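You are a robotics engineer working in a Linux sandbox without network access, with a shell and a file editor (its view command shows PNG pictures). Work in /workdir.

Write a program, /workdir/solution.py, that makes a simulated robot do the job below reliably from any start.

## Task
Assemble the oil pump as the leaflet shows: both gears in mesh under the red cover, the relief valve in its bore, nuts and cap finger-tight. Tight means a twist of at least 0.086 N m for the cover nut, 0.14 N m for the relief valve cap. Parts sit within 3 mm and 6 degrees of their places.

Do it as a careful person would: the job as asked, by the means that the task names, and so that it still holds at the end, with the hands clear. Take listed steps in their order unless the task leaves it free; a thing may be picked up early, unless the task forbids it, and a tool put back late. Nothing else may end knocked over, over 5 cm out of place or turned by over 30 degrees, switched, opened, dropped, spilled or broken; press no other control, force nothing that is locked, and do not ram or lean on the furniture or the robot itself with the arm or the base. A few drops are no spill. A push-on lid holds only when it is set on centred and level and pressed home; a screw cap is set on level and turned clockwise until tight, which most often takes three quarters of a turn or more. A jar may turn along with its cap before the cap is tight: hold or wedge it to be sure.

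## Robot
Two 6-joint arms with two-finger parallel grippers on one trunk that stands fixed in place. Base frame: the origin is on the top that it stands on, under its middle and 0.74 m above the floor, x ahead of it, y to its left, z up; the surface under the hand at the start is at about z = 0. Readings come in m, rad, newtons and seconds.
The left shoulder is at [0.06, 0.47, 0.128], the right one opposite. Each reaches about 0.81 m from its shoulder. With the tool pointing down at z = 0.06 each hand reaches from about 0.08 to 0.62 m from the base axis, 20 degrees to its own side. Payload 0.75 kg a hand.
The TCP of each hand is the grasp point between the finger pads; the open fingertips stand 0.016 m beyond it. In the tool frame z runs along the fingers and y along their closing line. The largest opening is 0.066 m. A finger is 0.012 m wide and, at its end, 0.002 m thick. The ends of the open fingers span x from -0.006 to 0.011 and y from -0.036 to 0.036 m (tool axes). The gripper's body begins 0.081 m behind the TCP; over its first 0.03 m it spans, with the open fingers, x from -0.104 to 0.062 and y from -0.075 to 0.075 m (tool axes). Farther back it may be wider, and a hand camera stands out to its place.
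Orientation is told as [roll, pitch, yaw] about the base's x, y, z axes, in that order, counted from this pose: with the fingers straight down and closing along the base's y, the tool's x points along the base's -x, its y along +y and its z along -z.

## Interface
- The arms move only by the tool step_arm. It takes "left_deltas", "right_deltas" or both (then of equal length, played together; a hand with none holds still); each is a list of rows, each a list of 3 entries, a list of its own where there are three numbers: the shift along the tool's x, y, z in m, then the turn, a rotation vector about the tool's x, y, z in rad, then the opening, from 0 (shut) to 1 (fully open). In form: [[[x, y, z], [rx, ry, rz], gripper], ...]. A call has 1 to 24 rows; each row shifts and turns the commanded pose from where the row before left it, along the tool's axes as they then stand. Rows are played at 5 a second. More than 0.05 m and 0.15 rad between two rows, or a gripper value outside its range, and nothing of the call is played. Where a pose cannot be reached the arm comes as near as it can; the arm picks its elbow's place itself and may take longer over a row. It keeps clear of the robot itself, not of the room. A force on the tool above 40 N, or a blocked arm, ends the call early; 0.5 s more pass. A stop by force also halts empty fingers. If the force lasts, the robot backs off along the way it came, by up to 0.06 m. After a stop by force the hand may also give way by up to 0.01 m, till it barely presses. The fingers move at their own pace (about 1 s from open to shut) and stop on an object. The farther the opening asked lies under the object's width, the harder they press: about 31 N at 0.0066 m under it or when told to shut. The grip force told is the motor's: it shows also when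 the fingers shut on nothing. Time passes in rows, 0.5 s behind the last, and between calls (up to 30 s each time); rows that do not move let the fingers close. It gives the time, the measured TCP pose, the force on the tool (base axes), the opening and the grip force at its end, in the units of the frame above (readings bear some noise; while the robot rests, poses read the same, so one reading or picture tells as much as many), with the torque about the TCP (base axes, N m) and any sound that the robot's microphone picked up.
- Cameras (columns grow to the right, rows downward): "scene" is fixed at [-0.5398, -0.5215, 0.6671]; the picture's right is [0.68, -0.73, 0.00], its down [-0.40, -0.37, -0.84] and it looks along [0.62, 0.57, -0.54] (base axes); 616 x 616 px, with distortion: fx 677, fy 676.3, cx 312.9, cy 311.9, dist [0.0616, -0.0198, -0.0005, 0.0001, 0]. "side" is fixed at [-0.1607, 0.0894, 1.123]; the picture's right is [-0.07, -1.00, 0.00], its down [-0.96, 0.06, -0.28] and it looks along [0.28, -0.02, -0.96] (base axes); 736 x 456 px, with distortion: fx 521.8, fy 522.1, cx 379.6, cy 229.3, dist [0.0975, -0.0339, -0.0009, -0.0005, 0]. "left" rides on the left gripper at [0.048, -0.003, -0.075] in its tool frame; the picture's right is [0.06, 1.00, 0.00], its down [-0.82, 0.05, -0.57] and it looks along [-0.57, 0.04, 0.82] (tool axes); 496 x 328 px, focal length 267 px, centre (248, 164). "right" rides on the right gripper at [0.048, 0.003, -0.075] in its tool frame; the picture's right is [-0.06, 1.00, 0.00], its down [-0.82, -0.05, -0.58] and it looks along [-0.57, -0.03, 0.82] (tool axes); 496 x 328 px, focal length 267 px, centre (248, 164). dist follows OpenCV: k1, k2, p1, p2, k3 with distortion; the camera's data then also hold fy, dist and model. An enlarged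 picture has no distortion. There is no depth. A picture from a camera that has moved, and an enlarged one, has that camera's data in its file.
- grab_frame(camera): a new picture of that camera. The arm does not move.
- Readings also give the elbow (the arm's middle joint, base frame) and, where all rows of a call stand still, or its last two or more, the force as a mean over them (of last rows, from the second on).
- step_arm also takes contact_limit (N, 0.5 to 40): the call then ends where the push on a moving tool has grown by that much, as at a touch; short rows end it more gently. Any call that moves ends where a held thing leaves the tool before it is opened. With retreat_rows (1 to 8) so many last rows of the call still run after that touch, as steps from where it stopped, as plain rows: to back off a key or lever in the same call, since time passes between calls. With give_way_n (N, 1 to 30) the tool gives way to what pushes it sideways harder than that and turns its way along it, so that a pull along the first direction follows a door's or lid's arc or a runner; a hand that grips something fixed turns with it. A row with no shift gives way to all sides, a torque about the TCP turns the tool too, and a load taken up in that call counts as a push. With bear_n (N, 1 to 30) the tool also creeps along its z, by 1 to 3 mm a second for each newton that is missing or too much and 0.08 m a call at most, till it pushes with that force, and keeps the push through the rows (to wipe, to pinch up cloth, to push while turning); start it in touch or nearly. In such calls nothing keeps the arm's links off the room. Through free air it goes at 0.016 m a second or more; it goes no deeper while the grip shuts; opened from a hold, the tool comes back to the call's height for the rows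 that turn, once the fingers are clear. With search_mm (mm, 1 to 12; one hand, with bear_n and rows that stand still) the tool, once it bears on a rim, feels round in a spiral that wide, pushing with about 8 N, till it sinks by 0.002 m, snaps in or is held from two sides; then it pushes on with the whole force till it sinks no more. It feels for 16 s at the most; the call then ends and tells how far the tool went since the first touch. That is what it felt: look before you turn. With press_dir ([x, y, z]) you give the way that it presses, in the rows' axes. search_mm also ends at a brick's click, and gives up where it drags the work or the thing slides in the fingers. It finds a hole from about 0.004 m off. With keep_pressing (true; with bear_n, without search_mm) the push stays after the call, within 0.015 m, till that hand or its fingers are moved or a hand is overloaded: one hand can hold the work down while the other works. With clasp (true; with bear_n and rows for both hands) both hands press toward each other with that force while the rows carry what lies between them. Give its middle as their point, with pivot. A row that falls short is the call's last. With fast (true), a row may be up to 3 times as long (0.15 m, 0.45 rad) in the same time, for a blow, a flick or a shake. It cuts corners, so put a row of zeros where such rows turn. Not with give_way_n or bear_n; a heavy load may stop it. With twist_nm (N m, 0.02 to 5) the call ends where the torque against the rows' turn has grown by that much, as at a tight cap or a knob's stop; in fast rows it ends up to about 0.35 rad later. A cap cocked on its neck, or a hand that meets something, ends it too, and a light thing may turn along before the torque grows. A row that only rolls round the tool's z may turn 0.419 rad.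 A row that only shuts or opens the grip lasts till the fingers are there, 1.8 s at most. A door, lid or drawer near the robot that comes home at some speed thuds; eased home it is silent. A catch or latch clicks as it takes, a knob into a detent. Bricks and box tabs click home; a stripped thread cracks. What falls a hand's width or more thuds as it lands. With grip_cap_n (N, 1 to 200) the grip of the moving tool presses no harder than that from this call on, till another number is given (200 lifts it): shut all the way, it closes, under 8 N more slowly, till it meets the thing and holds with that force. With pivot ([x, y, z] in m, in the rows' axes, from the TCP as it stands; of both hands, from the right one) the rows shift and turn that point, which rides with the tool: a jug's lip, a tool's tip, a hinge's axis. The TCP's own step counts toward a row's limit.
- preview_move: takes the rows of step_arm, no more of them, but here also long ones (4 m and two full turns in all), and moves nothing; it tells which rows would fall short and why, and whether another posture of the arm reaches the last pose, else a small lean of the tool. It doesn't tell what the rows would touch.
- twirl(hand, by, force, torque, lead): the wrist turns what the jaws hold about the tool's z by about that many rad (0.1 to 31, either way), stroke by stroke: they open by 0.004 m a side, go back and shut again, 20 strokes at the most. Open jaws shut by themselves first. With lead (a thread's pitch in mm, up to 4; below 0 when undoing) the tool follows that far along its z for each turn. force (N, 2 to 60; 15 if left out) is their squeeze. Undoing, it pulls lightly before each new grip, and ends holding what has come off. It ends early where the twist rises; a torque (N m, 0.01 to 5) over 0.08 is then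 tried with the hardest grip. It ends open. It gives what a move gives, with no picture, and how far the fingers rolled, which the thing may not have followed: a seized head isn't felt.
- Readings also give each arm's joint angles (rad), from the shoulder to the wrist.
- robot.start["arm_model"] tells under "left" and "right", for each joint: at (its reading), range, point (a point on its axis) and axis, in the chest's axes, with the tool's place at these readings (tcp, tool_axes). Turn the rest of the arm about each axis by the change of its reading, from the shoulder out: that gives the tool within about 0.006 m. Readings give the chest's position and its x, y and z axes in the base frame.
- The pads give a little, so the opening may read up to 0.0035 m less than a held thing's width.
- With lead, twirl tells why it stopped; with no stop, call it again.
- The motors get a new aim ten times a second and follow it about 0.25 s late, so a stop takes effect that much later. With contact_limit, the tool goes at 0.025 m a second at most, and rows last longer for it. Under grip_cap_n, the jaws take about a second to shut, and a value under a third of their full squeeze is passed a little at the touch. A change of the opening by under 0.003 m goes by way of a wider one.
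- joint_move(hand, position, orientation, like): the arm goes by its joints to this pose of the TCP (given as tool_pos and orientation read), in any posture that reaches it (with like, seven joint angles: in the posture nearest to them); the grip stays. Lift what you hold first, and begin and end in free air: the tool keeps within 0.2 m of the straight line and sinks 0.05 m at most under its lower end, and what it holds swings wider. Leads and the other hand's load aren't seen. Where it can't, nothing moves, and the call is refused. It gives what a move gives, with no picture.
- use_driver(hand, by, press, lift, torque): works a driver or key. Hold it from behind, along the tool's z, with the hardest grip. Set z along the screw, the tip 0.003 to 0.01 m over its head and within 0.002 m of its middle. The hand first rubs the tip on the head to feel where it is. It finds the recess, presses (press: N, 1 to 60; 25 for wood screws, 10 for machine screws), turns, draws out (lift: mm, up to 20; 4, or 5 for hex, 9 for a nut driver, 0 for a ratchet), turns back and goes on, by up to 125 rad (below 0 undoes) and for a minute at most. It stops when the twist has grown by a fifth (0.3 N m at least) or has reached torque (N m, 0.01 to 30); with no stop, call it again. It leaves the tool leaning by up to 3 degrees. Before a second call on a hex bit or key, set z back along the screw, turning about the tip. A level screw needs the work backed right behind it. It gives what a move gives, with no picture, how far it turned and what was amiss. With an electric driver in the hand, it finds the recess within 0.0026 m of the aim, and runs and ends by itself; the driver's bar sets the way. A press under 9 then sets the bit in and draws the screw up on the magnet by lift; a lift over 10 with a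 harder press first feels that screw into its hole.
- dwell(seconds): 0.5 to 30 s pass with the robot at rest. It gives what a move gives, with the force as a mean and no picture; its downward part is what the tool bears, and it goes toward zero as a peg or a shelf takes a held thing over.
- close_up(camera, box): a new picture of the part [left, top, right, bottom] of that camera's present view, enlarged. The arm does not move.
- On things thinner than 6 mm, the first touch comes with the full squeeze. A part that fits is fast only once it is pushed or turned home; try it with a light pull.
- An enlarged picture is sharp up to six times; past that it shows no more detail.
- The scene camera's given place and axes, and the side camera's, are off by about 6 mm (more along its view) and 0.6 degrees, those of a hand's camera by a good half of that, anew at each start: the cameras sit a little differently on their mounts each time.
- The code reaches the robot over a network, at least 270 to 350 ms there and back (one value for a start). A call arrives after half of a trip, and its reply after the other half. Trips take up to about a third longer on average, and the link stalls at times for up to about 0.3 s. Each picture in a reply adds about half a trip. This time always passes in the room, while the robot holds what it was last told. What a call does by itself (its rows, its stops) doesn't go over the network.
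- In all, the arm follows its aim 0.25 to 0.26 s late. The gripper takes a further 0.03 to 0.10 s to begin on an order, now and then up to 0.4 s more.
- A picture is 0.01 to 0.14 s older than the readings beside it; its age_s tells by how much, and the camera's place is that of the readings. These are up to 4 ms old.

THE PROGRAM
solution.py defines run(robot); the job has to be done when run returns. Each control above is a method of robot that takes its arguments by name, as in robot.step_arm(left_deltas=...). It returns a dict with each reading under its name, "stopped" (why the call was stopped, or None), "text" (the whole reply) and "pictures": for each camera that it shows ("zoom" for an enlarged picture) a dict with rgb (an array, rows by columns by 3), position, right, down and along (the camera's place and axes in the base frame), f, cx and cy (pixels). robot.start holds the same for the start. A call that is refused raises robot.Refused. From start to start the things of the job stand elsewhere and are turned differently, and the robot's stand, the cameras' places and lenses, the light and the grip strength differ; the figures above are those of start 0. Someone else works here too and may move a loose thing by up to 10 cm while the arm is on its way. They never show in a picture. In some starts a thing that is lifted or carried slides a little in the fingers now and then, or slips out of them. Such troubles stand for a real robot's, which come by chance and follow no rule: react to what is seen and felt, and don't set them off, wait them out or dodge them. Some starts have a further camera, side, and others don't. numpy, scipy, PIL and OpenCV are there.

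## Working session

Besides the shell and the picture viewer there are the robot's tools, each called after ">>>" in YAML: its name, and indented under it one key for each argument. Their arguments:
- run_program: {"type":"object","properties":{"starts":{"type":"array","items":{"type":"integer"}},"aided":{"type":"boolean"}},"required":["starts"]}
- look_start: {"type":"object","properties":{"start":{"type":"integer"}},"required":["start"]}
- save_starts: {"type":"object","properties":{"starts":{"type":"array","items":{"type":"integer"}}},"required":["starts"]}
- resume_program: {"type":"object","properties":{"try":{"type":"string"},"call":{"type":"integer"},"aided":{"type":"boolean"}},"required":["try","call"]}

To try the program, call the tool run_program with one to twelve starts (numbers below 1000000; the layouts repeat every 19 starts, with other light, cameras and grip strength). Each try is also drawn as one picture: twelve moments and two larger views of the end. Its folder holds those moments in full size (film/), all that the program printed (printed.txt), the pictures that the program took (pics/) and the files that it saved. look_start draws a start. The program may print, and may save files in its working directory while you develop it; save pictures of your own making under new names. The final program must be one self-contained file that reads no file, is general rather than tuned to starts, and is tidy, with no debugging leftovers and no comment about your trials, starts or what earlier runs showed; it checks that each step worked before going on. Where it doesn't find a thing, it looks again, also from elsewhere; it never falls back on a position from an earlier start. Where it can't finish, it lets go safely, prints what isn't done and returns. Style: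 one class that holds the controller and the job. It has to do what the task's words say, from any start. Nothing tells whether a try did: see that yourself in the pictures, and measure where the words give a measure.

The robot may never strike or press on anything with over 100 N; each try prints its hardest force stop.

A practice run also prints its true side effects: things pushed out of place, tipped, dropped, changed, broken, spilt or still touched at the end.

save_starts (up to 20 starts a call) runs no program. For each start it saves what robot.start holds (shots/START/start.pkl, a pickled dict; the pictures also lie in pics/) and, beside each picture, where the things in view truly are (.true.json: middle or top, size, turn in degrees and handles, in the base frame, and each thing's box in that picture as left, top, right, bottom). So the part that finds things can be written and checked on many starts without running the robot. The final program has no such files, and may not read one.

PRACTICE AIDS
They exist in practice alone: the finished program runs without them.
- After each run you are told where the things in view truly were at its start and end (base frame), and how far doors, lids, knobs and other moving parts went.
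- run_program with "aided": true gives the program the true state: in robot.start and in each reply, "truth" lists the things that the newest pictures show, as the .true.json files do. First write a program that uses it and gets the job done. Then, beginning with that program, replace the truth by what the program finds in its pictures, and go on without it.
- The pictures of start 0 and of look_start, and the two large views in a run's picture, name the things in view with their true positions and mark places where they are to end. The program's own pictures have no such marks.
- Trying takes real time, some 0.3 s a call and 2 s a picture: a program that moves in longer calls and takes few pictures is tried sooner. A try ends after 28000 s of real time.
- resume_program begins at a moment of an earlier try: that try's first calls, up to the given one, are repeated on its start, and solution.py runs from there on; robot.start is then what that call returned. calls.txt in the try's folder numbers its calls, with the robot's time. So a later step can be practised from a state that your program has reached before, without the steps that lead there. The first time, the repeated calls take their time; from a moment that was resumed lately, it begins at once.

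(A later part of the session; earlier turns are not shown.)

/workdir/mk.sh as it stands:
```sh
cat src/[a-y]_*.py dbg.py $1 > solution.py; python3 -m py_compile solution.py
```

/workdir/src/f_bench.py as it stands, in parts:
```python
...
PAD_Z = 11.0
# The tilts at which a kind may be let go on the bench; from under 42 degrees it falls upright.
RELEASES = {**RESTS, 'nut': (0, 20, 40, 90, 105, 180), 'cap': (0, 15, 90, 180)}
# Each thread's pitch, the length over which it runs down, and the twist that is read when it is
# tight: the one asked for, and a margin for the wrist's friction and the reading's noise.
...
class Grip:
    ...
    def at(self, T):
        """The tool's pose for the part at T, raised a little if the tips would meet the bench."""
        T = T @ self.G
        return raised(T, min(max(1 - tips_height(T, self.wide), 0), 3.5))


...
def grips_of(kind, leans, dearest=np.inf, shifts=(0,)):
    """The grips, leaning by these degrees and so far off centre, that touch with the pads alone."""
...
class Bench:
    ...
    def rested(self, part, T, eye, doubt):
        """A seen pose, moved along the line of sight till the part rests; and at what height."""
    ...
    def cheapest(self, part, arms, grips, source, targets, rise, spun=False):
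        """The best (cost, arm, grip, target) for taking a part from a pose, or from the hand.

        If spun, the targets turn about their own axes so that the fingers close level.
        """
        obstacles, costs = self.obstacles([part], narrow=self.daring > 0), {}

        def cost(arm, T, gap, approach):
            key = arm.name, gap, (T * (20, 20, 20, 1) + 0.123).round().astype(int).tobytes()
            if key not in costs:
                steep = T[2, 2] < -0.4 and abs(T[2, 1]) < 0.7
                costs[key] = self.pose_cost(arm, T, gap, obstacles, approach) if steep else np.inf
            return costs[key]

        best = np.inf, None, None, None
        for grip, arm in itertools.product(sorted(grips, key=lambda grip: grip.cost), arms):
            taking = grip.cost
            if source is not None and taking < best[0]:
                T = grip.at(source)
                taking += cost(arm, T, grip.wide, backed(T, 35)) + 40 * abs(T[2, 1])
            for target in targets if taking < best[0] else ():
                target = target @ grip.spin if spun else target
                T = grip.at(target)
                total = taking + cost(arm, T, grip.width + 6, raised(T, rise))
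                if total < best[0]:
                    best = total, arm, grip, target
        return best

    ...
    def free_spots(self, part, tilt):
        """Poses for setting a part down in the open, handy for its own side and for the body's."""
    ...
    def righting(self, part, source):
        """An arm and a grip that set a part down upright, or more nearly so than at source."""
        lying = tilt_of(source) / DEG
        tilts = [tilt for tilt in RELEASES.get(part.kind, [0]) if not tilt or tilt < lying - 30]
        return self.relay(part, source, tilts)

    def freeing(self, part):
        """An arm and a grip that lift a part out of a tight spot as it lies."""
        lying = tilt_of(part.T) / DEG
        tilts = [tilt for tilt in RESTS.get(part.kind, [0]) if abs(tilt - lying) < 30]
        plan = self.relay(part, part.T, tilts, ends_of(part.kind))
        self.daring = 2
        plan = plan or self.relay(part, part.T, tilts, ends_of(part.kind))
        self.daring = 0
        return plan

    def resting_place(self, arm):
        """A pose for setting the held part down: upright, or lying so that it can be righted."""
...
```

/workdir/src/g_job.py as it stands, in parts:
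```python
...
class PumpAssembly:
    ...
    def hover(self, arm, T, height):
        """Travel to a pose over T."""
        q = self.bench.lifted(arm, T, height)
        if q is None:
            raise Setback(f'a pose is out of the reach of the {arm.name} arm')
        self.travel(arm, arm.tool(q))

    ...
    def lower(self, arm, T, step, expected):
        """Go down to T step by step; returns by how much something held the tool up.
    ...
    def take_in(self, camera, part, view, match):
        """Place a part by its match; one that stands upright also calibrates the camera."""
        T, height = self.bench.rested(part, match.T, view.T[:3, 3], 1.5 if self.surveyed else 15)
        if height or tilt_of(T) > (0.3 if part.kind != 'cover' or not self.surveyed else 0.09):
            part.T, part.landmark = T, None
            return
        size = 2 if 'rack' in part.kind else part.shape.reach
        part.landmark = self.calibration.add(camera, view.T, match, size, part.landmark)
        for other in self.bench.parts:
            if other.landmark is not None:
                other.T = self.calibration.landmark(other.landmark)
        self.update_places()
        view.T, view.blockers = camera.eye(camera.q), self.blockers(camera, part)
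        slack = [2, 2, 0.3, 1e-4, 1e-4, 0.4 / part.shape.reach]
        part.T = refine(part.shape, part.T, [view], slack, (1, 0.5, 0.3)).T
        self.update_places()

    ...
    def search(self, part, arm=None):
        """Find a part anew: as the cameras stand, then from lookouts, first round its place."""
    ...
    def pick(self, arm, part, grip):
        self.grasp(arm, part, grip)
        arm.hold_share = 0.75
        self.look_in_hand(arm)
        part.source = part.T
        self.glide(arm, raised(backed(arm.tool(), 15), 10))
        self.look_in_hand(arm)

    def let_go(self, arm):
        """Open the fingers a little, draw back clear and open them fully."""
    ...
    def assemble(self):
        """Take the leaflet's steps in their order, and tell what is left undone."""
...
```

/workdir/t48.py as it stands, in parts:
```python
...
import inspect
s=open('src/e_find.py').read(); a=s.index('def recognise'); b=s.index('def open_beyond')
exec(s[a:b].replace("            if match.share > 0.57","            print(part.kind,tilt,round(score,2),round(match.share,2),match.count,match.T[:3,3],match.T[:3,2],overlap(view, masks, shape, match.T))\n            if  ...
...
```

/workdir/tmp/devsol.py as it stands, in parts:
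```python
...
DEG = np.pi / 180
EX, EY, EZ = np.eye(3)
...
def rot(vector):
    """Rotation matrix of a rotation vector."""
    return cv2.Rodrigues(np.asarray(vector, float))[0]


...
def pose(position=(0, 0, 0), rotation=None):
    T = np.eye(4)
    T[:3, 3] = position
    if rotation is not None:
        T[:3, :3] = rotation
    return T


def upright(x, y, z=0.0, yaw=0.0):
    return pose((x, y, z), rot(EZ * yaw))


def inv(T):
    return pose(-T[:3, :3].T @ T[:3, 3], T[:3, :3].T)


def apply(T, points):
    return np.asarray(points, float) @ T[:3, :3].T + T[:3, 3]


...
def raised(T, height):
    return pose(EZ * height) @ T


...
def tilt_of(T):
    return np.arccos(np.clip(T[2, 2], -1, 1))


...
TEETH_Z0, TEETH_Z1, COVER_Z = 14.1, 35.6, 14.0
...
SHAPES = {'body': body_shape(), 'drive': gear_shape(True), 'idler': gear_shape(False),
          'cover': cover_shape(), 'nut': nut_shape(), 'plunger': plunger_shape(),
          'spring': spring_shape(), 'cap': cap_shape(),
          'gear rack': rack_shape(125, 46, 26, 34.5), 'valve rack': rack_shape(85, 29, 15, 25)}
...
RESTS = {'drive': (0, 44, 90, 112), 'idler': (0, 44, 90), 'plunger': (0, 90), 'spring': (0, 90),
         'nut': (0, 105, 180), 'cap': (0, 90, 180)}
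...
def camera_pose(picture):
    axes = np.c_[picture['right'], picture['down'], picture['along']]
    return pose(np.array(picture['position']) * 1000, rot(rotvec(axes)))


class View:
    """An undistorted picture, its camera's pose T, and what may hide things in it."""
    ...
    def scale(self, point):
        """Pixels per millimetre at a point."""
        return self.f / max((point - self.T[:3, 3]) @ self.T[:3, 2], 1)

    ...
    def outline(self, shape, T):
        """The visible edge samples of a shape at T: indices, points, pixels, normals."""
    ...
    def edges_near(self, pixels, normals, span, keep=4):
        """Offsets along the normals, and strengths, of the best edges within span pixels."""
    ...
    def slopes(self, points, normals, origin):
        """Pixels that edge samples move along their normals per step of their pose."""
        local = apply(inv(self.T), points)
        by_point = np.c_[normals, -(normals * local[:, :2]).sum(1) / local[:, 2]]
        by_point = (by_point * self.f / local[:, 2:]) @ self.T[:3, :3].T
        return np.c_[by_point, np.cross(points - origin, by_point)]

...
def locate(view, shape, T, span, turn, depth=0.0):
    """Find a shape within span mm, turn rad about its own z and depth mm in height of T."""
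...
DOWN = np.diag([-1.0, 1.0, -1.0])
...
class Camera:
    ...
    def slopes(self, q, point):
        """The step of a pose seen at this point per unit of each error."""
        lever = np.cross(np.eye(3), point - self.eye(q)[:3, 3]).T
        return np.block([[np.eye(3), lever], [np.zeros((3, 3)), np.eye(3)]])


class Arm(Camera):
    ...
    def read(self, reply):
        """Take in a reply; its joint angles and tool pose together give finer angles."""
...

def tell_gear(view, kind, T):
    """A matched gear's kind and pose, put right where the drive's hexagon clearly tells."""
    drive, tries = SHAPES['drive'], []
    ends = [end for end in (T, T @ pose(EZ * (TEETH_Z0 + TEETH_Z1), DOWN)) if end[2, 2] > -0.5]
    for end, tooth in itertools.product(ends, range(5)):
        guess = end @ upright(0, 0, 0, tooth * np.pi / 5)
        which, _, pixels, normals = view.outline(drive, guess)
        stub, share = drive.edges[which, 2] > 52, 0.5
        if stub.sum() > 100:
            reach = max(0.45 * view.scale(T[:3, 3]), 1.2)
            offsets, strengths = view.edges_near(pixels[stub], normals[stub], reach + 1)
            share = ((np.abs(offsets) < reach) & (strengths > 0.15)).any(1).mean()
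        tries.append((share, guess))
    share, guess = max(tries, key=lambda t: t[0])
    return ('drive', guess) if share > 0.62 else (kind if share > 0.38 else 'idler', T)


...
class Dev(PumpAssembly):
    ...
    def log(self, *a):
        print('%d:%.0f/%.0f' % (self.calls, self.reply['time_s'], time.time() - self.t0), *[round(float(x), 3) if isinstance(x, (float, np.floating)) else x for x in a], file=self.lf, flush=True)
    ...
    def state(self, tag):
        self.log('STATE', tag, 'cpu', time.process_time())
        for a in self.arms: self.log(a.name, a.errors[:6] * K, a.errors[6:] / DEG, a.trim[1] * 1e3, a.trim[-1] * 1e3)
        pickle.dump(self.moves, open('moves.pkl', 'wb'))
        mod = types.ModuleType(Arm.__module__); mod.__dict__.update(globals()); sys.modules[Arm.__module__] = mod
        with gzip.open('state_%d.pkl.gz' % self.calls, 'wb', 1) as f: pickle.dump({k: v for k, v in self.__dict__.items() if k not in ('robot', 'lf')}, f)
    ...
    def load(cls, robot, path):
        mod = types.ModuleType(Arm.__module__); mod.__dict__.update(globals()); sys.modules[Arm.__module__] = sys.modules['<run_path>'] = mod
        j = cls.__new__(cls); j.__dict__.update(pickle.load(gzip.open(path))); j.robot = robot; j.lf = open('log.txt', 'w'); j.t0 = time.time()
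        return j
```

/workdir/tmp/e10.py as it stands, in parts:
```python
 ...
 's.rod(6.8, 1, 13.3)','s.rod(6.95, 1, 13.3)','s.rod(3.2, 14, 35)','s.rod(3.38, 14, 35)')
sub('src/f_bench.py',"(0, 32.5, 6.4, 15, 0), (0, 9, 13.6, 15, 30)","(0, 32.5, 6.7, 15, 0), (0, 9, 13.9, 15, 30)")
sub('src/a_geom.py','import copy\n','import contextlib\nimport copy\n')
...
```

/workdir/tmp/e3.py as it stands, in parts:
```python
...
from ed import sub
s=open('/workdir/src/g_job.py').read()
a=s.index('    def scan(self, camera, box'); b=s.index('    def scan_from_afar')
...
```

View /workdir/tmp/m.png

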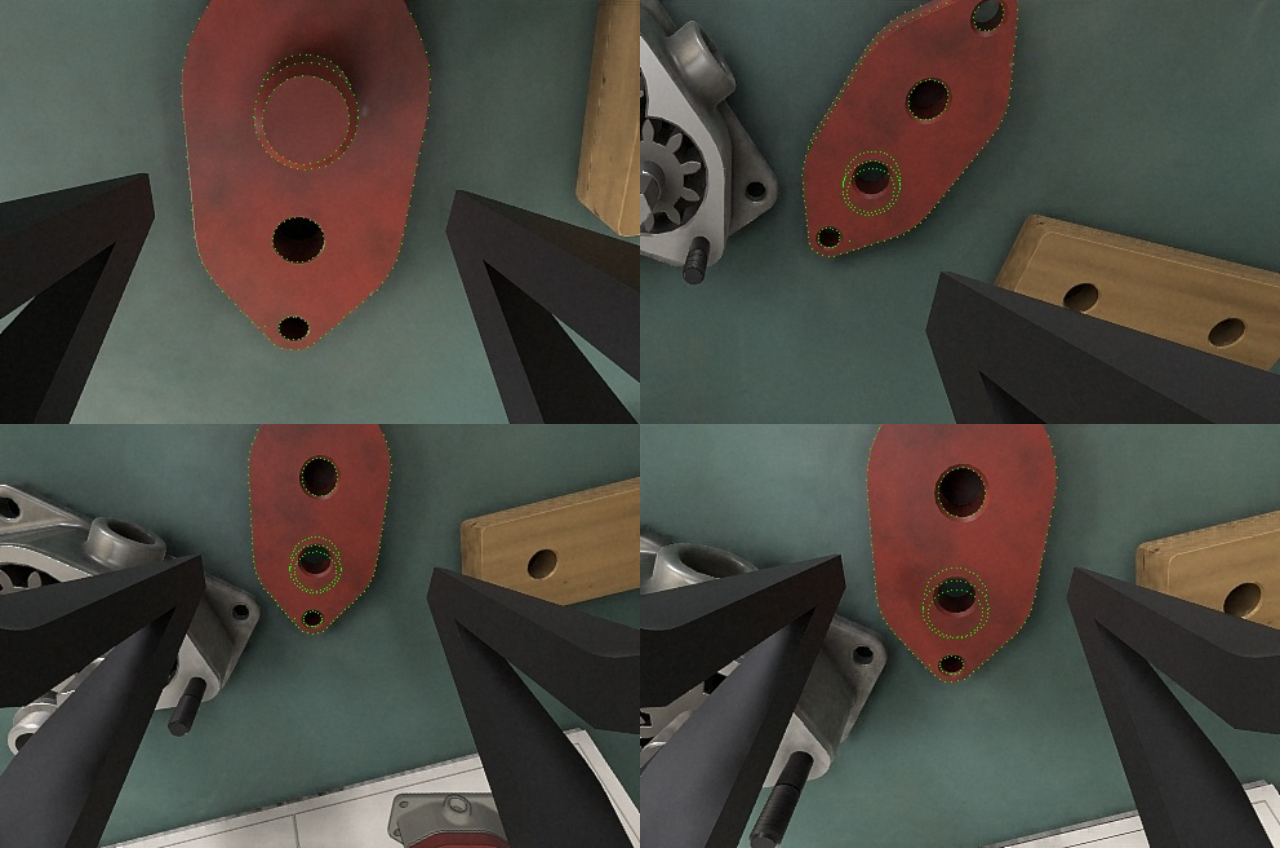

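```bash
cd /workdir && rm -rf tmp/src_044 && cp -r src tmp/src_044 && python3 - <<'E'
def sub(p,a,b):
    s=open(p).read(); assert s.count(a)==1,(p,a,s.count(a)); open(p,'w').write(s.replace(a,b))
sub('src/e_find.py','''def tell_gear(view, kind, T):
    """A matched gear's kind and pose, put right where the drive's hexagon clearly tells."""
    drive, tries = SHAPES['drive'], []
    ends = [end for end in (T, T @ pose(EZ * (TEETH_Z0 + TEETH_Z1), DOWN)) if end[2, 2] > -0.5]
    for end, tooth in itertools.product(ends, range(5)):
        guess = end @ upright(0, 0, 0, tooth * np.pi / 5)
        which, _, pixels, normals = view.outline(drive, guess)
        stub, share = drive.edges[which, 2] > 52, 0.5
        if stub.sum() > 100:
            reach = max(0.45 * view.scale(T[:3, 3]), 1.2)
            offsets, strengths = view.edges_near(pixels[stub], normals[stub], reach + 1)
            share = ((np.abs(offsets) < reach) & (strengths > 0.15)).any(1).mean()
        tries.append((share, guess))
    share, guess = max(tries, key=lambda t: t[0])
    return ('drive', guess) if share > 0.62 else (kind if share > 0.38 else 'idler', T)
''','''def best_top(view, shape, guesses, height, least):
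    """The share of the edges over a height that show, at the guess where it is highest; and that.

    With too few of them in view it is a half, which tells nothing.
    """
    tries = []
    for guess in guesses:
        which, _, pixels, normals = view.outline(shape, guess)
        top, share = shape.edges[which, 2] > height, 0.5
        if top.sum() > least:
            reach = max(0.45 * view.scale(guess[:3, 3]), 1.2)
            offsets, strengths = view.edges_near(pixels[top], normals[top], reach + 1)
            share = ((np.abs(offsets) < reach) & (strengths > 0.15)).any(1).mean()
        tries.append((share, guess))
    return max(tries, key=lambda t: t[0])


def tell_gear(view, kind, T):
    """A matched gear's kind and pose, put right where the drive's hexagon clearly tells."""
    ends = [end for end in (T, T @ pose(EZ * (TEETH_Z0 + TEETH_Z1), DOWN)) if end[2, 2] > -0.5]
    guesses = [end @ upright(0, 0, 0, tooth * np.pi / 5) for end in ends for tooth in range(5)]
    share, guess = best_top(view, SHAPES['drive'], guesses, 52, 100)
    return ('drive', guess) if share > 0.62 else (kind if share > 0.38 else 'idler', T)


def tell_cover(view, match):
    """A match of the cover, turned over where its boss clearly tells; lying on that, it slopes."""
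    cover, over, face_up = SHAPES['cover'], pose(EZ * COVER_Z, DOWN), match.T[2, 2] > 0
    T = match.T if face_up else match.T @ over
    guesses = T, T @ upright(0, 0, 0, np.pi)
    share, guess = best_top(view, cover, guesses, 20, 50)
    match.boss = share  #DBG
    if face_up and share < 0.4 and 0.12 < abs(T[2, 0]) < 0.5:
        return locate(view, cover, min(guesses, key=lambda T: T[2, 0]) @ over, 2, 0)
    return locate(view, cover, guess, 2, 0) if share > 0.6 and not face_up else match
''')
sub('src/g_job.py','''        T, height = self.bench.rested(part, match.T, view.T[:3, 3], 1.5 if self.surveyed else 15)
''','''        if part.kind == 'cover' and self.surveyed:
            m0 = match  #DBG
            match = tell_cover(view, match)
            self.log('boss', m0.boss, match.share)  #DBG
        T, height = self.bench.rested(part, match.T, view.T[:3, 3], 1.5 if self.surveyed else 15)
''')
sub('src/f_bench.py','''# The tilts at which a kind may be let go on the bench; from under 42 degrees it falls upright.
RELEASES = {**RESTS, 'nut': (0, 20, 40, 90, 105, 180), 'cap': (0, 15, 90, 180)}
''','''# The tilts at which a kind may be let go on the bench; from the small ones it tips upright.
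RELEASES = {**RESTS, 'nut': (0, 20, 40, 90, 105, 180), 'cap': (0, 15, 90, 180),
            'cover': (0, 55, 68, 78, 180)}
''')
sub('src/f_bench.py','''                target = target @ grip.spin if spun else target
''','''                if spun:
                    target = target @ grip.spin
                    target = raised(target, -min(apply(target, part.cloud)[:, 2].min(), 0))
''')
sub('src/f_bench.py','''tilts = [tilt for tilt in RESTS.get(part.kind, [0]) if abs(tilt - lying) < 30]''','''tilts = [tilt for tilt in RELEASES[part.kind] if abs(tilt - lying) < 30]''')
s=open('src/f_bench.py').read().replace('RELEASES.get(part.kind, [0])','RELEASES[part.kind]'); open('src/f_bench.py','w').write(s)
E
grep -n "RELEASES" src/*; cat src/[a-y]_*.py dbg.py > tmp/devsol.py; sed -n 1,25p src/c_view.py; cat runs/044_start214/pics/120_zoom.json
cat > t59.py <<'E'
import sys,time,json,re,glob
from PIL import Image
exec(open('tmp/devsol.py').read())
for d in sys.argv[1:]:
    n=0
    for l in open(d+'/log.txt'):
        m=re.match(r'(\d+):\S+ #\d+ (look|found)_cover share (\S+) (\d+) T \[(.*?)\] yaw (\S+) tilt (\S+)',l)
        if not m: continue
        n+=1
        if n>14: break
        f='%s/pics/%03d_zoom'%(d,int(m[1]))
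        try: p=json.load(open(f+'.json'))
        except Exception as e: print('no',f); continue
        p['rgb']=np.array(Image.open(f+'.png').convert('RGB'))
        v=View(p,camera_pose(p)); S=SHAPES['cover']
        T=upright(*map(float,m[5].split()),float(m[6])*DEG)
        a=locate(v,S,T,30,0.1,8); a=locate(v,S,a.T,3,0)
        b=tell_cover(v,a)
        print(d[5:],m[1],m[2],'logged',m[3],m[7],'| now %.2f tilt %.0f boss %.2f -> %.2f tilt %.0f'%(a.share,tilt_of(a.T)/DEG,a.boss,b.share,tilt_of(b.T)/DEG), ('again %.2f'%(tell_cover(v,b),b.boss)[1]) if b is not a else '',flush=True)
E
cat > t60.py <<'E'
import sys,time,os
exec(open('tmp/devsol.py').read())
os.chdir('tmp')
import glob
for d in sys.argv[1:]:
    f=sorted(glob.glob('../'+d+'/state_*'),key=lambda s:int(s.split('_')[-1].split('.')[0]))[0]
    j=Dev.load(None,f); b=j.bench; part,seat,e=j.steps[2]
    T=part.T@pose(rotation=rot(EY*-170*DEG)); part.T=raised(T,-apply(T,part.cloud)[:,2].min())
    t=time.time(); plan=b.righting(part,part.T); w='right'
    if not plan: plan=b.freeing(part); w='free'
    if not plan: print(d,None); continue
    arm,grip=plan; arm.held=part; arm.hold=inv(grip.at(part.T))@part.T; arm.width=grip.width
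    R=b.resting_place(arm); print(d,w,arm.name,part.T[2,0].round(2),'lean',180-tilt_of(grip.at(part.T))/DEG,'release',tilt_of(R)/DEG,R[:3,3],time.time()-t,flush=True)
E
(python3 t59.py runs/044_start214 > tmp/o1 2>&1 &  python3 t59.py runs/041_start193 runs/041_start204 > tmp/o2 2>&1 & python3 t59.py runs/043_start30[1-5]* > tmp/o3 2>&1 & python3 t60.py runs/044_start2[01]* > tmp/o4 2>&1 & python3 t60.py runs/044_start22* > tmp/o5 2>&1; wait); cat tmp/o[1-5]
```

```text
src/f_bench.py:14:RELEASES = {**RESTS, 'nut': (0, 20, 40, 90, 105, 180), 'cap': (0, 15, 90, 180),
src/f_bench.py:349:        tilts = [tilt for tilt in RELEASES[part.kind] if not tilt or tilt < lying - 30]
src/f_bench.py:355:        tilts = [tilt for tilt in RELEASES[part.kind] if abs(tilt - lying) < 30]
src/f_bench.py:365:        for tilt in RELEASES[part.kind]:
# -------------------------------------------------------------------- vision

def camera_pose(picture):
    axes = np.c_[picture['right'], picture['down'], picture['along']]
    return pose(np.array(picture['position']) * 1000, rot(rotvec(axes)))


class View:
    """An undistorted picture, its camera's pose T, and what may hide things in it."""
    BINS = 12

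    def __init__(self, picture, T, blockers=()):
        self.rgb = np.ascontiguousarray(picture['rgb'])
        self.f = picture['f']
        self.centre = np.array([picture['cx'], picture['cy']]) - 0.5
        self.size = np.array(self.rgb.shape[1::-1])
        self.T = T
        self.blockers = list(blockers)
        self.cache = {}

    def moved(self, T):
        """The same view, told in another frame."""
        other = copy.copy(self)
        other.T, other.blockers = T @ self.T, [(blocker, T @ at) for blocker, at in self.blockers]
        return other
no runs/044_start214/pics/008_zoom
044_start214 107 look logged 0.982 0.0 | now 0.69 tilt 1 boss 0.50 -> 0.69 tilt 1 
044_start214 109 look logged 0.98 0.0 | now 0.99 tilt 3 boss 0.50 -> 0.99 tilt 3 
no runs/044_start214/pics/121_zoom
no runs/044_start214/pics/124_zoom
no runs/044_start214/pics/126_zoom
044_start214 206 look logged 0.932 9.4 | now 0.00 tilt 0 boss 0.50 -> 0.00 tilt 0 
no runs/044_start214/pics/210_zoom
no runs/044_start214/pics/215_zoom
no runs/044_start214/pics/226_zoom
no runs/044_start214/pics/228_zoom
no runs/044_start214/pics/233_zoom
no runs/044_start214/pics/235_zoom
no runs/044_start214/pics/243_zoom
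no runs/041_start193/pics/008_zoom
041_start193 26 look logged 0.923 0.0 | now 0.00 tilt 0 boss 0.50 -> 0.00 tilt 0 
no runs/041_start193/pics/132_zoom
no runs/041_start193/pics/134_zoom
no runs/041_start193/pics/150_zoom
no runs/041_start193/pics/155_zoom
041_start193 157 look logged 0.949 0.0 | now 0.00 tilt 0 boss 0.50 -> 0.00 tilt 0 
no runs/041_start193/pics/185_zoom
no runs/041_start193/pics/187_zoom
no runs/041_start193/pics/221_zoom
041_start193 224 look logged 0.668 9.4 | now 0.36 tilt 12 boss 0.45 -> 0.36 tilt 12 
no runs/041_start193/pics/226_zoom
no runs/041_start193/pics/231_zoom
no runs/041_start193/pics/233_zoom
041_start204 7 found logged 0.894 0.0 | now 0.84 tilt 5 boss 0.64 -> 0.84 tilt 5 
no runs/041_start204/pics/026_zoom
041_start204 197 look logged 0.952 0.0 | now 0.00 tilt 0 boss 0.50 -> 0.00 tilt 0 
041_start204 199 look logged 0.953 0.0 | now 0.00 tilt 0 boss 0.50 -> 0.00 tilt 0 
041_start204 215 look logged 0.918 0.0 | now 0.00 tilt 0 boss 0.50 -> 0.00 tilt 0 
no runs/041_start204/pics/217_zoom
no runs/041_start204/pics/219_zoom
no runs/041_start204/pics/248_zoom
no runs/041_start204/pics/250_zoom
no runs/041_start204/pics/252_zoom
no runs/041_start204/pics/254_zoom
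no runs/041_start204/pics/256_zoom
no runs/041_start204/pics/258_zoom
no runs/041_start204/pics/267_zoom
no runs/043_start301001/pics/008_zoom
043_start301001 39 look logged 0.92 0.0 | now 0.83 tilt 0 boss 0.66 -> 0.83 tilt 0 
no runs/043_start301001/pics/162_zoom
no runs/043_start301001/pics/164_zoom
no runs/043_start301001/pics/181_zoom
no runs/043_start301001/pics/186_zoom
no runs/043_start301001/pics/191_zoom
043_start302113 7 found logged 0.891 0.0 | now 0.78 tilt 1 boss 0.62 -> 0.78 tilt 1 
no runs/043_start302113/pics/025_zoom
no runs/043_start302113/pics/113_zoom
043_start302113 115 look logged 0.893 0.0 | now 0.00 tilt 10 boss 0.50 -> 0.00 tilt 10 
no runs/043_start303229/pics/007_zoom
043_start303229 40 look logged 0.922 0.0 | now 0.00 tilt 0 boss 0.50 -> 0.00 tilt 0 
043_start303229 111 look logged 0.989 0.0 | now 0.00 tilt 0 boss 0.50 -> 0.00 tilt 0 
no runs/043_start303229/pics/114_zoom
no runs/043_start304331/pics/007_zoom
043_start304331 45 look logged 0.901 0.0 | now 0.00 tilt 0 boss 0.50 -> 0.00 tilt 0 
no runs/043_start304331/pics/111_zoom
no runs/043_start304331/pics/113_zoom
no runs/043_start305447/pics/008_zoom
043_start305447 27 look logged 0.865 0.0 | now 0.00 tilt 0 boss 0.50 -> 0.00 tilt 0 
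no runs/043_start305447/pics/034_zoom
no runs/043_start305447/pics/147_zoom
no runs/043_start305447/pics/149_zoom
no runs/043_start305447/pics/164_zoom
no runs/043_start305447/pics/169_zoom
no runs/043_start305447/pics/174_zoom
runs/044_start209 right left 0.17 lean 38.0 release 78.0 [112.72  80.    56.69] 2.3039095401763916
runs/044_start211 right left 0.17 lean 50.00000000000003 release 68.0 [ 69.56 253.97  53.73] 1.6184911727905273
runs/044_start214 right left 0.17 lean 38.00000000000003 release 68.0 [110.44 226.03  53.73] 1.246598482131958
runs/044_start216 free left 0.17 lean 13.435621262036477 release 180.0 [ 80. 240.  26.] 16.113117218017578
runs/044_start219 right left 0.17 lean 38.0 release 78.0 [ 91.01 193.64  56.69] 0.905327558517456
runs/044_start220 right left 0.17 lean 38.00000000000003 release 68.0 [ 92.05 160.    53.73] 2.1677870750427246
runs/044_start222 right left 0.17 lean 58.000000000000014 release 78.0 [ 91.01 133.64  56.69] 1.6248812675476074
runs/044_start223 right left 0.17 lean 58.000000000000014 release 78.0 [ 86.36 208.99  56.69] 3.93426513671875
runs/044_start227 right left 0.17 lean 38.0 release 68.0 [ 90.44 126.03  53.73] 4.336499452590942
cat: runs/044_start214/pics/120_zoom.json: No such file or directory
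```

```bash
cd /workdir && python3 - <<'E'
s=open('t59.py').read()
s=s.replace("    n=0\n","    n=0; cs=[int(l.split()[0]) for l in open(d+'/calls.txt') if 'close_up' in l]; fs=sorted(glob.glob(d+'/pics/*zoom.json')); M=dict(zip(cs,fs))\n")
s=s.replace("f='%s/pics/%03d_zoom'%(d,int(m[1]))","f=M.get(int(m[1]),'xxxxxx')[:-5]")
open('t59.py','w').write(s)
E
(python3 t59.py runs/044_start214 > tmp/o1 2>&1 &  python3 t59.py runs/041_start193 runs/041_start204 > tmp/o2 2>&1 & python3 t59.py runs/043_start30[1-5]* > tmp/o3 2>&1 ; wait); cat tmp/o[1-3]
```

```text
044_start214 8 found logged 0.897 0.0 | now 0.90 tilt 0 boss 0.86 -> 0.90 tilt 0 
044_start214 107 look logged 0.982 0.0 | now 0.98 tilt 3 boss 0.98 -> 0.98 tilt 3 
044_start214 109 look logged 0.98 0.0 | now 0.98 tilt 3 boss 0.96 -> 0.98 tilt 3 
044_start214 121 found logged 0.615 11.0 | now 0.61 tilt 13 boss 0.16 -> 0.85 tilt 169 again 0.11
044_start214 124 look logged 0.627 11.0 | now 0.63 tilt 12 boss 0.21 -> 0.91 tilt 169 again 0.22
044_start214 126 look logged 0.583 10.4 | now 0.59 tilt 11 boss 0.13 -> 0.96 tilt 169 again 0.15
044_start214 206 look logged 0.932 9.4 | now 0.41 tilt 13 boss 0.20 -> 0.67 tilt 168 again 0.21
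044_start214 210 look logged 0.68 11.5 | now 0.68 tilt 13 boss 0.27 -> 0.91 tilt 167 again 0.26
044_start214 215 look logged 0.591 12.3 | now 0.34 tilt 12 boss 0.39 -> 0.34 tilt 12 
044_start214 226 look logged 0.594 9.3 | now 0.59 tilt 10 boss 0.15 -> 0.91 tilt 170 again 0.15
044_start214 228 look logged 0.617 9.6 | now 0.52 tilt 7 boss 0.27 -> 0.52 tilt 7 
044_start214 233 look logged 0.65 9.2 | now 0.50 tilt 6 boss 0.38 -> 0.50 tilt 6 
044_start214 235 look logged 0.586 9.0 | now 0.54 tilt 10 boss 0.12 -> 0.73 tilt 170 again 0.09
044_start214 243 look logged 0.607 10.3 | now 0.61 tilt 12 boss 0.21 -> 0.95 tilt 168 again 0.19
041_start193 8 found logged 0.846 0.0 | now 0.84 tilt 1 boss 0.80 -> 0.84 tilt 1 
041_start193 26 look logged 0.923 0.0 | now 0.92 tilt 4 boss 0.90 -> 0.92 tilt 4 
041_start193 132 look logged 0.916 0.0 | now 0.92 tilt 3 boss 0.89 -> 0.92 tilt 3 
041_start193 134 look logged 0.891 0.0 | now 0.89 tilt 3 boss 0.78 -> 0.89 tilt 3 
041_start193 150 look logged 0.917 0.0 | now 0.92 tilt 3 boss 0.88 -> 0.92 tilt 3 
041_start193 155 look logged 0.945 0.0 | now 0.95 tilt 3 boss 0.90 -> 0.95 tilt 3 
041_start193 157 look logged 0.949 0.0 | now 0.95 tilt 2 boss 0.88 -> 0.95 tilt 2 
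041_start193 185 look logged 0.611 7.4 | now 0.52 tilt 9 boss 0.42 -> 0.52 tilt 9 
041_start193 187 look logged 0.612 6.3 | now 0.51 tilt 2 boss 0.36 -> 0.51 tilt 2 
041_start193 221 found logged 0.633 11.5 | now 0.63 tilt 11 boss 0.15 -> 0.63 tilt 11 
041_start193 224 look logged 0.668 9.4 | now 0.53 tilt 3 boss 0.26 -> 0.53 tilt 3 
041_start193 226 look logged 0.718 10.0 | now 0.55 tilt 12 boss 0.13 -> 0.74 tilt 168 again 0.15
041_start193 231 look logged 0.643 11.1 | now 0.64 tilt 13 boss 0.27 -> 0.93 tilt 167 again 0.26
041_start193 233 look logged 0.604 10.0 | now 0.37 tilt 3 boss 0.40 -> 0.37 tilt 3 
041_start204 7 found logged 0.894 0.0 | now 0.89 tilt 1 boss 0.84 -> 0.89 tilt 1 
041_start204 26 look logged 0.974 0.0 | now 0.97 tilt 3 boss 0.93 -> 0.97 tilt 3 
041_start204 197 look logged 0.952 0.0 | now 0.95 tilt 3 boss 0.92 -> 0.95 tilt 3 
041_start204 199 look logged 0.953 0.0 | now 0.95 tilt 3 boss 0.91 -> 0.95 tilt 3 
041_start204 215 look logged 0.918 0.0 | now 0.92 tilt 3 boss 0.83 -> 0.92 tilt 3 
041_start204 217 look logged 0.908 0.0 | now 0.91 tilt 3 boss 0.84 -> 0.91 tilt 3 
041_start204 219 look logged 0.954 0.0 | now 0.95 tilt 3 boss 0.94 -> 0.95 tilt 3 
041_start204 248 look logged 0.652 7.0 | now 0.62 tilt 3 boss 0.52 -> 0.62 tilt 3 
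041_start204 250 look logged 0.953 11.5 | now 0.50 tilt 4 boss 0.23 -> 0.50 tilt 4 
041_start204 252 look logged 0.77 11.2 | now 0.48 tilt 5 boss 0.30 -> 0.48 tilt 5 
041_start204 254 found logged 0.691 10.9 | now 0.69 tilt 12 boss 0.14 -> 0.96 tilt 166 again 0.10
041_start204 256 look logged 0.641 9.9 | now 0.63 tilt 10 boss 0.22 -> 0.93 tilt 169 again 0.22
041_start204 258 look logged 0.617 10.0 | now 0.32 tilt 6 boss 0.34 -> 0.32 tilt 6 
041_start204 267 look logged 0.623 12.1 | now 0.62 tilt 13 boss 0.17 -> 0.96 tilt 167 again 0.17
043_start301001 8 found logged 0.858 0.0 | now 0.86 tilt 0 boss 0.77 -> 0.86 tilt 0 
043_start301001 39 look logged 0.92 0.0 | now 0.92 tilt 3 boss 0.89 -> 0.92 tilt 3 
043_start301001 162 look logged 0.946 0.0 | now 0.94 tilt 3 boss 0.94 -> 0.94 tilt 3 
043_start301001 164 look logged 0.917 0.0 | now 0.92 tilt 3 boss 0.85 -> 0.92 tilt 3 
043_start301001 181 look logged 0.946 0.0 | now 0.95 tilt 4 boss 0.95 -> 0.95 tilt 4 
043_start301001 186 look logged 0.935 0.0 | now 0.93 tilt 3 boss 0.92 -> 0.93 tilt 3 
043_start301001 191 look logged 0.955 0.0 | now 0.95 tilt 3 boss 0.93 -> 0.95 tilt 3 
043_start302113 7 found logged 0.891 0.0 | now 0.89 tilt 0 boss 0.77 -> 0.89 tilt 0 
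043_start302113 25 look logged 0.887 0.0 | now 0.89 tilt 2 boss 0.74 -> 0.89 tilt 2 
043_start302113 113 look logged 0.927 0.0 | now 0.93 tilt 1 boss 0.90 -> 0.93 tilt 1 
043_start302113 115 look logged 0.893 0.0 | now 0.89 tilt 1 boss 0.85 -> 0.89 tilt 1 
043_start303229 7 found logged 0.857 0.0 | now 0.86 tilt 1 boss 0.82 -> 0.86 tilt 1 
043_start303229 40 look logged 0.922 0.0 | now 0.92 tilt 1 boss 0.90 -> 0.92 tilt 1 
043_start303229 111 look logged 0.989 0.0 | now 0.99 tilt 2 boss 0.98 -> 0.99 tilt 2 
043_start303229 114 look logged 0.973 0.0 | now 0.97 tilt 1 boss 0.95 -> 0.97 tilt 1 
043_start304331 7 found logged 0.869 0.0 | now 0.87 tilt 1 boss 0.77 -> 0.87 tilt 1 
043_start304331 45 look logged 0.901 0.0 | now 0.89 tilt 1 boss 0.87 -> 0.89 tilt 1 
043_start304331 111 look logged 0.965 0.0 | now 0.97 tilt 2 boss 0.99 -> 0.97 tilt 2 
043_start304331 113 look logged 0.982 0.0 | now 0.98 tilt 1 boss 0.98 -> 0.98 tilt 1 
043_start305447 8 found logged 0.889 0.0 | now 0.89 tilt 0 boss 0.77 -> 0.89 tilt 0 
043_start305447 27 look logged 0.865 0.0 | now 0.87 tilt 6 boss 0.61 -> 0.87 tilt 6 
043_start305447 34 look logged 0.875 0.0 | now 0.87 tilt 4 boss 0.77 -> 0.87 tilt 4 
043_start305447 147 look logged 0.945 0.0 | now 0.94 tilt 3 boss 0.92 -> 0.94 tilt 3 
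043_start305447 149 look logged 0.905 0.0 | now 0.90 tilt 3 boss 0.81 -> 0.90 tilt 3 
043_start305447 164 look logged 0.93 0.0 | now 0.93 tilt 3 boss 0.92 -> 0.93 tilt 3 
043_start305447 169 look logged 0.952 0.0 | now 0.95 tilt 2 boss 0.91 -> 0.95 tilt 2 
043_start305447 174 look logged 0.964 0.0 | now 0.96 tilt 2 boss 0.92 -> 0.96 tilt 2 
```

```bash
cd /workdir && sed -i 's/    if face_up and share < 0.4 and 0.12/    if share < 0.4 and 0.12/' src/e_find.py && cat > drop6.py <<'E'
class Drop(Dev):
    def order(self,*a,**k):
        if time.time()-self.t0>720: raise RuntimeError('time')
        return super().order(*a,**k)
    def place(self,part,seat,engage):
        if self.todo:
            self.todo=False; keep=RELEASES['cover']; RELEASES['cover']=(118,110,102,96); B=self.bench
            try:
                for tilt in RELEASES['cover']:
                    _,arm,grip,T=B.cheapest(part,self.arms,grips_of('cover',tuple(range(-60,61,4))),part.T,B.free_spots(part,tilt),35,True)
                    if arm: break
                if arm:
                    self.pick(arm,part,grip); self.hover(arm,T@inv(arm.hold),15); self.lower(arm,T@inv(arm.hold),4,5); self.let_go(arm); self.log('INDUCED',tilt)
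            finally: RELEASES['cover']=keep
            if arm: self.search(part,arm)
        return super().place(part,seat,engage)
def run(robot):
    j=Drop(robot); j.todo=True; j.steps=j.steps[2:3]
    try: j.assemble()
    except Exception as e: print(repr(e)); j.log(traceback.format_exc())
    j.state('end')
E
sh mk.sh drop6.py
```

```text
(no output)
```

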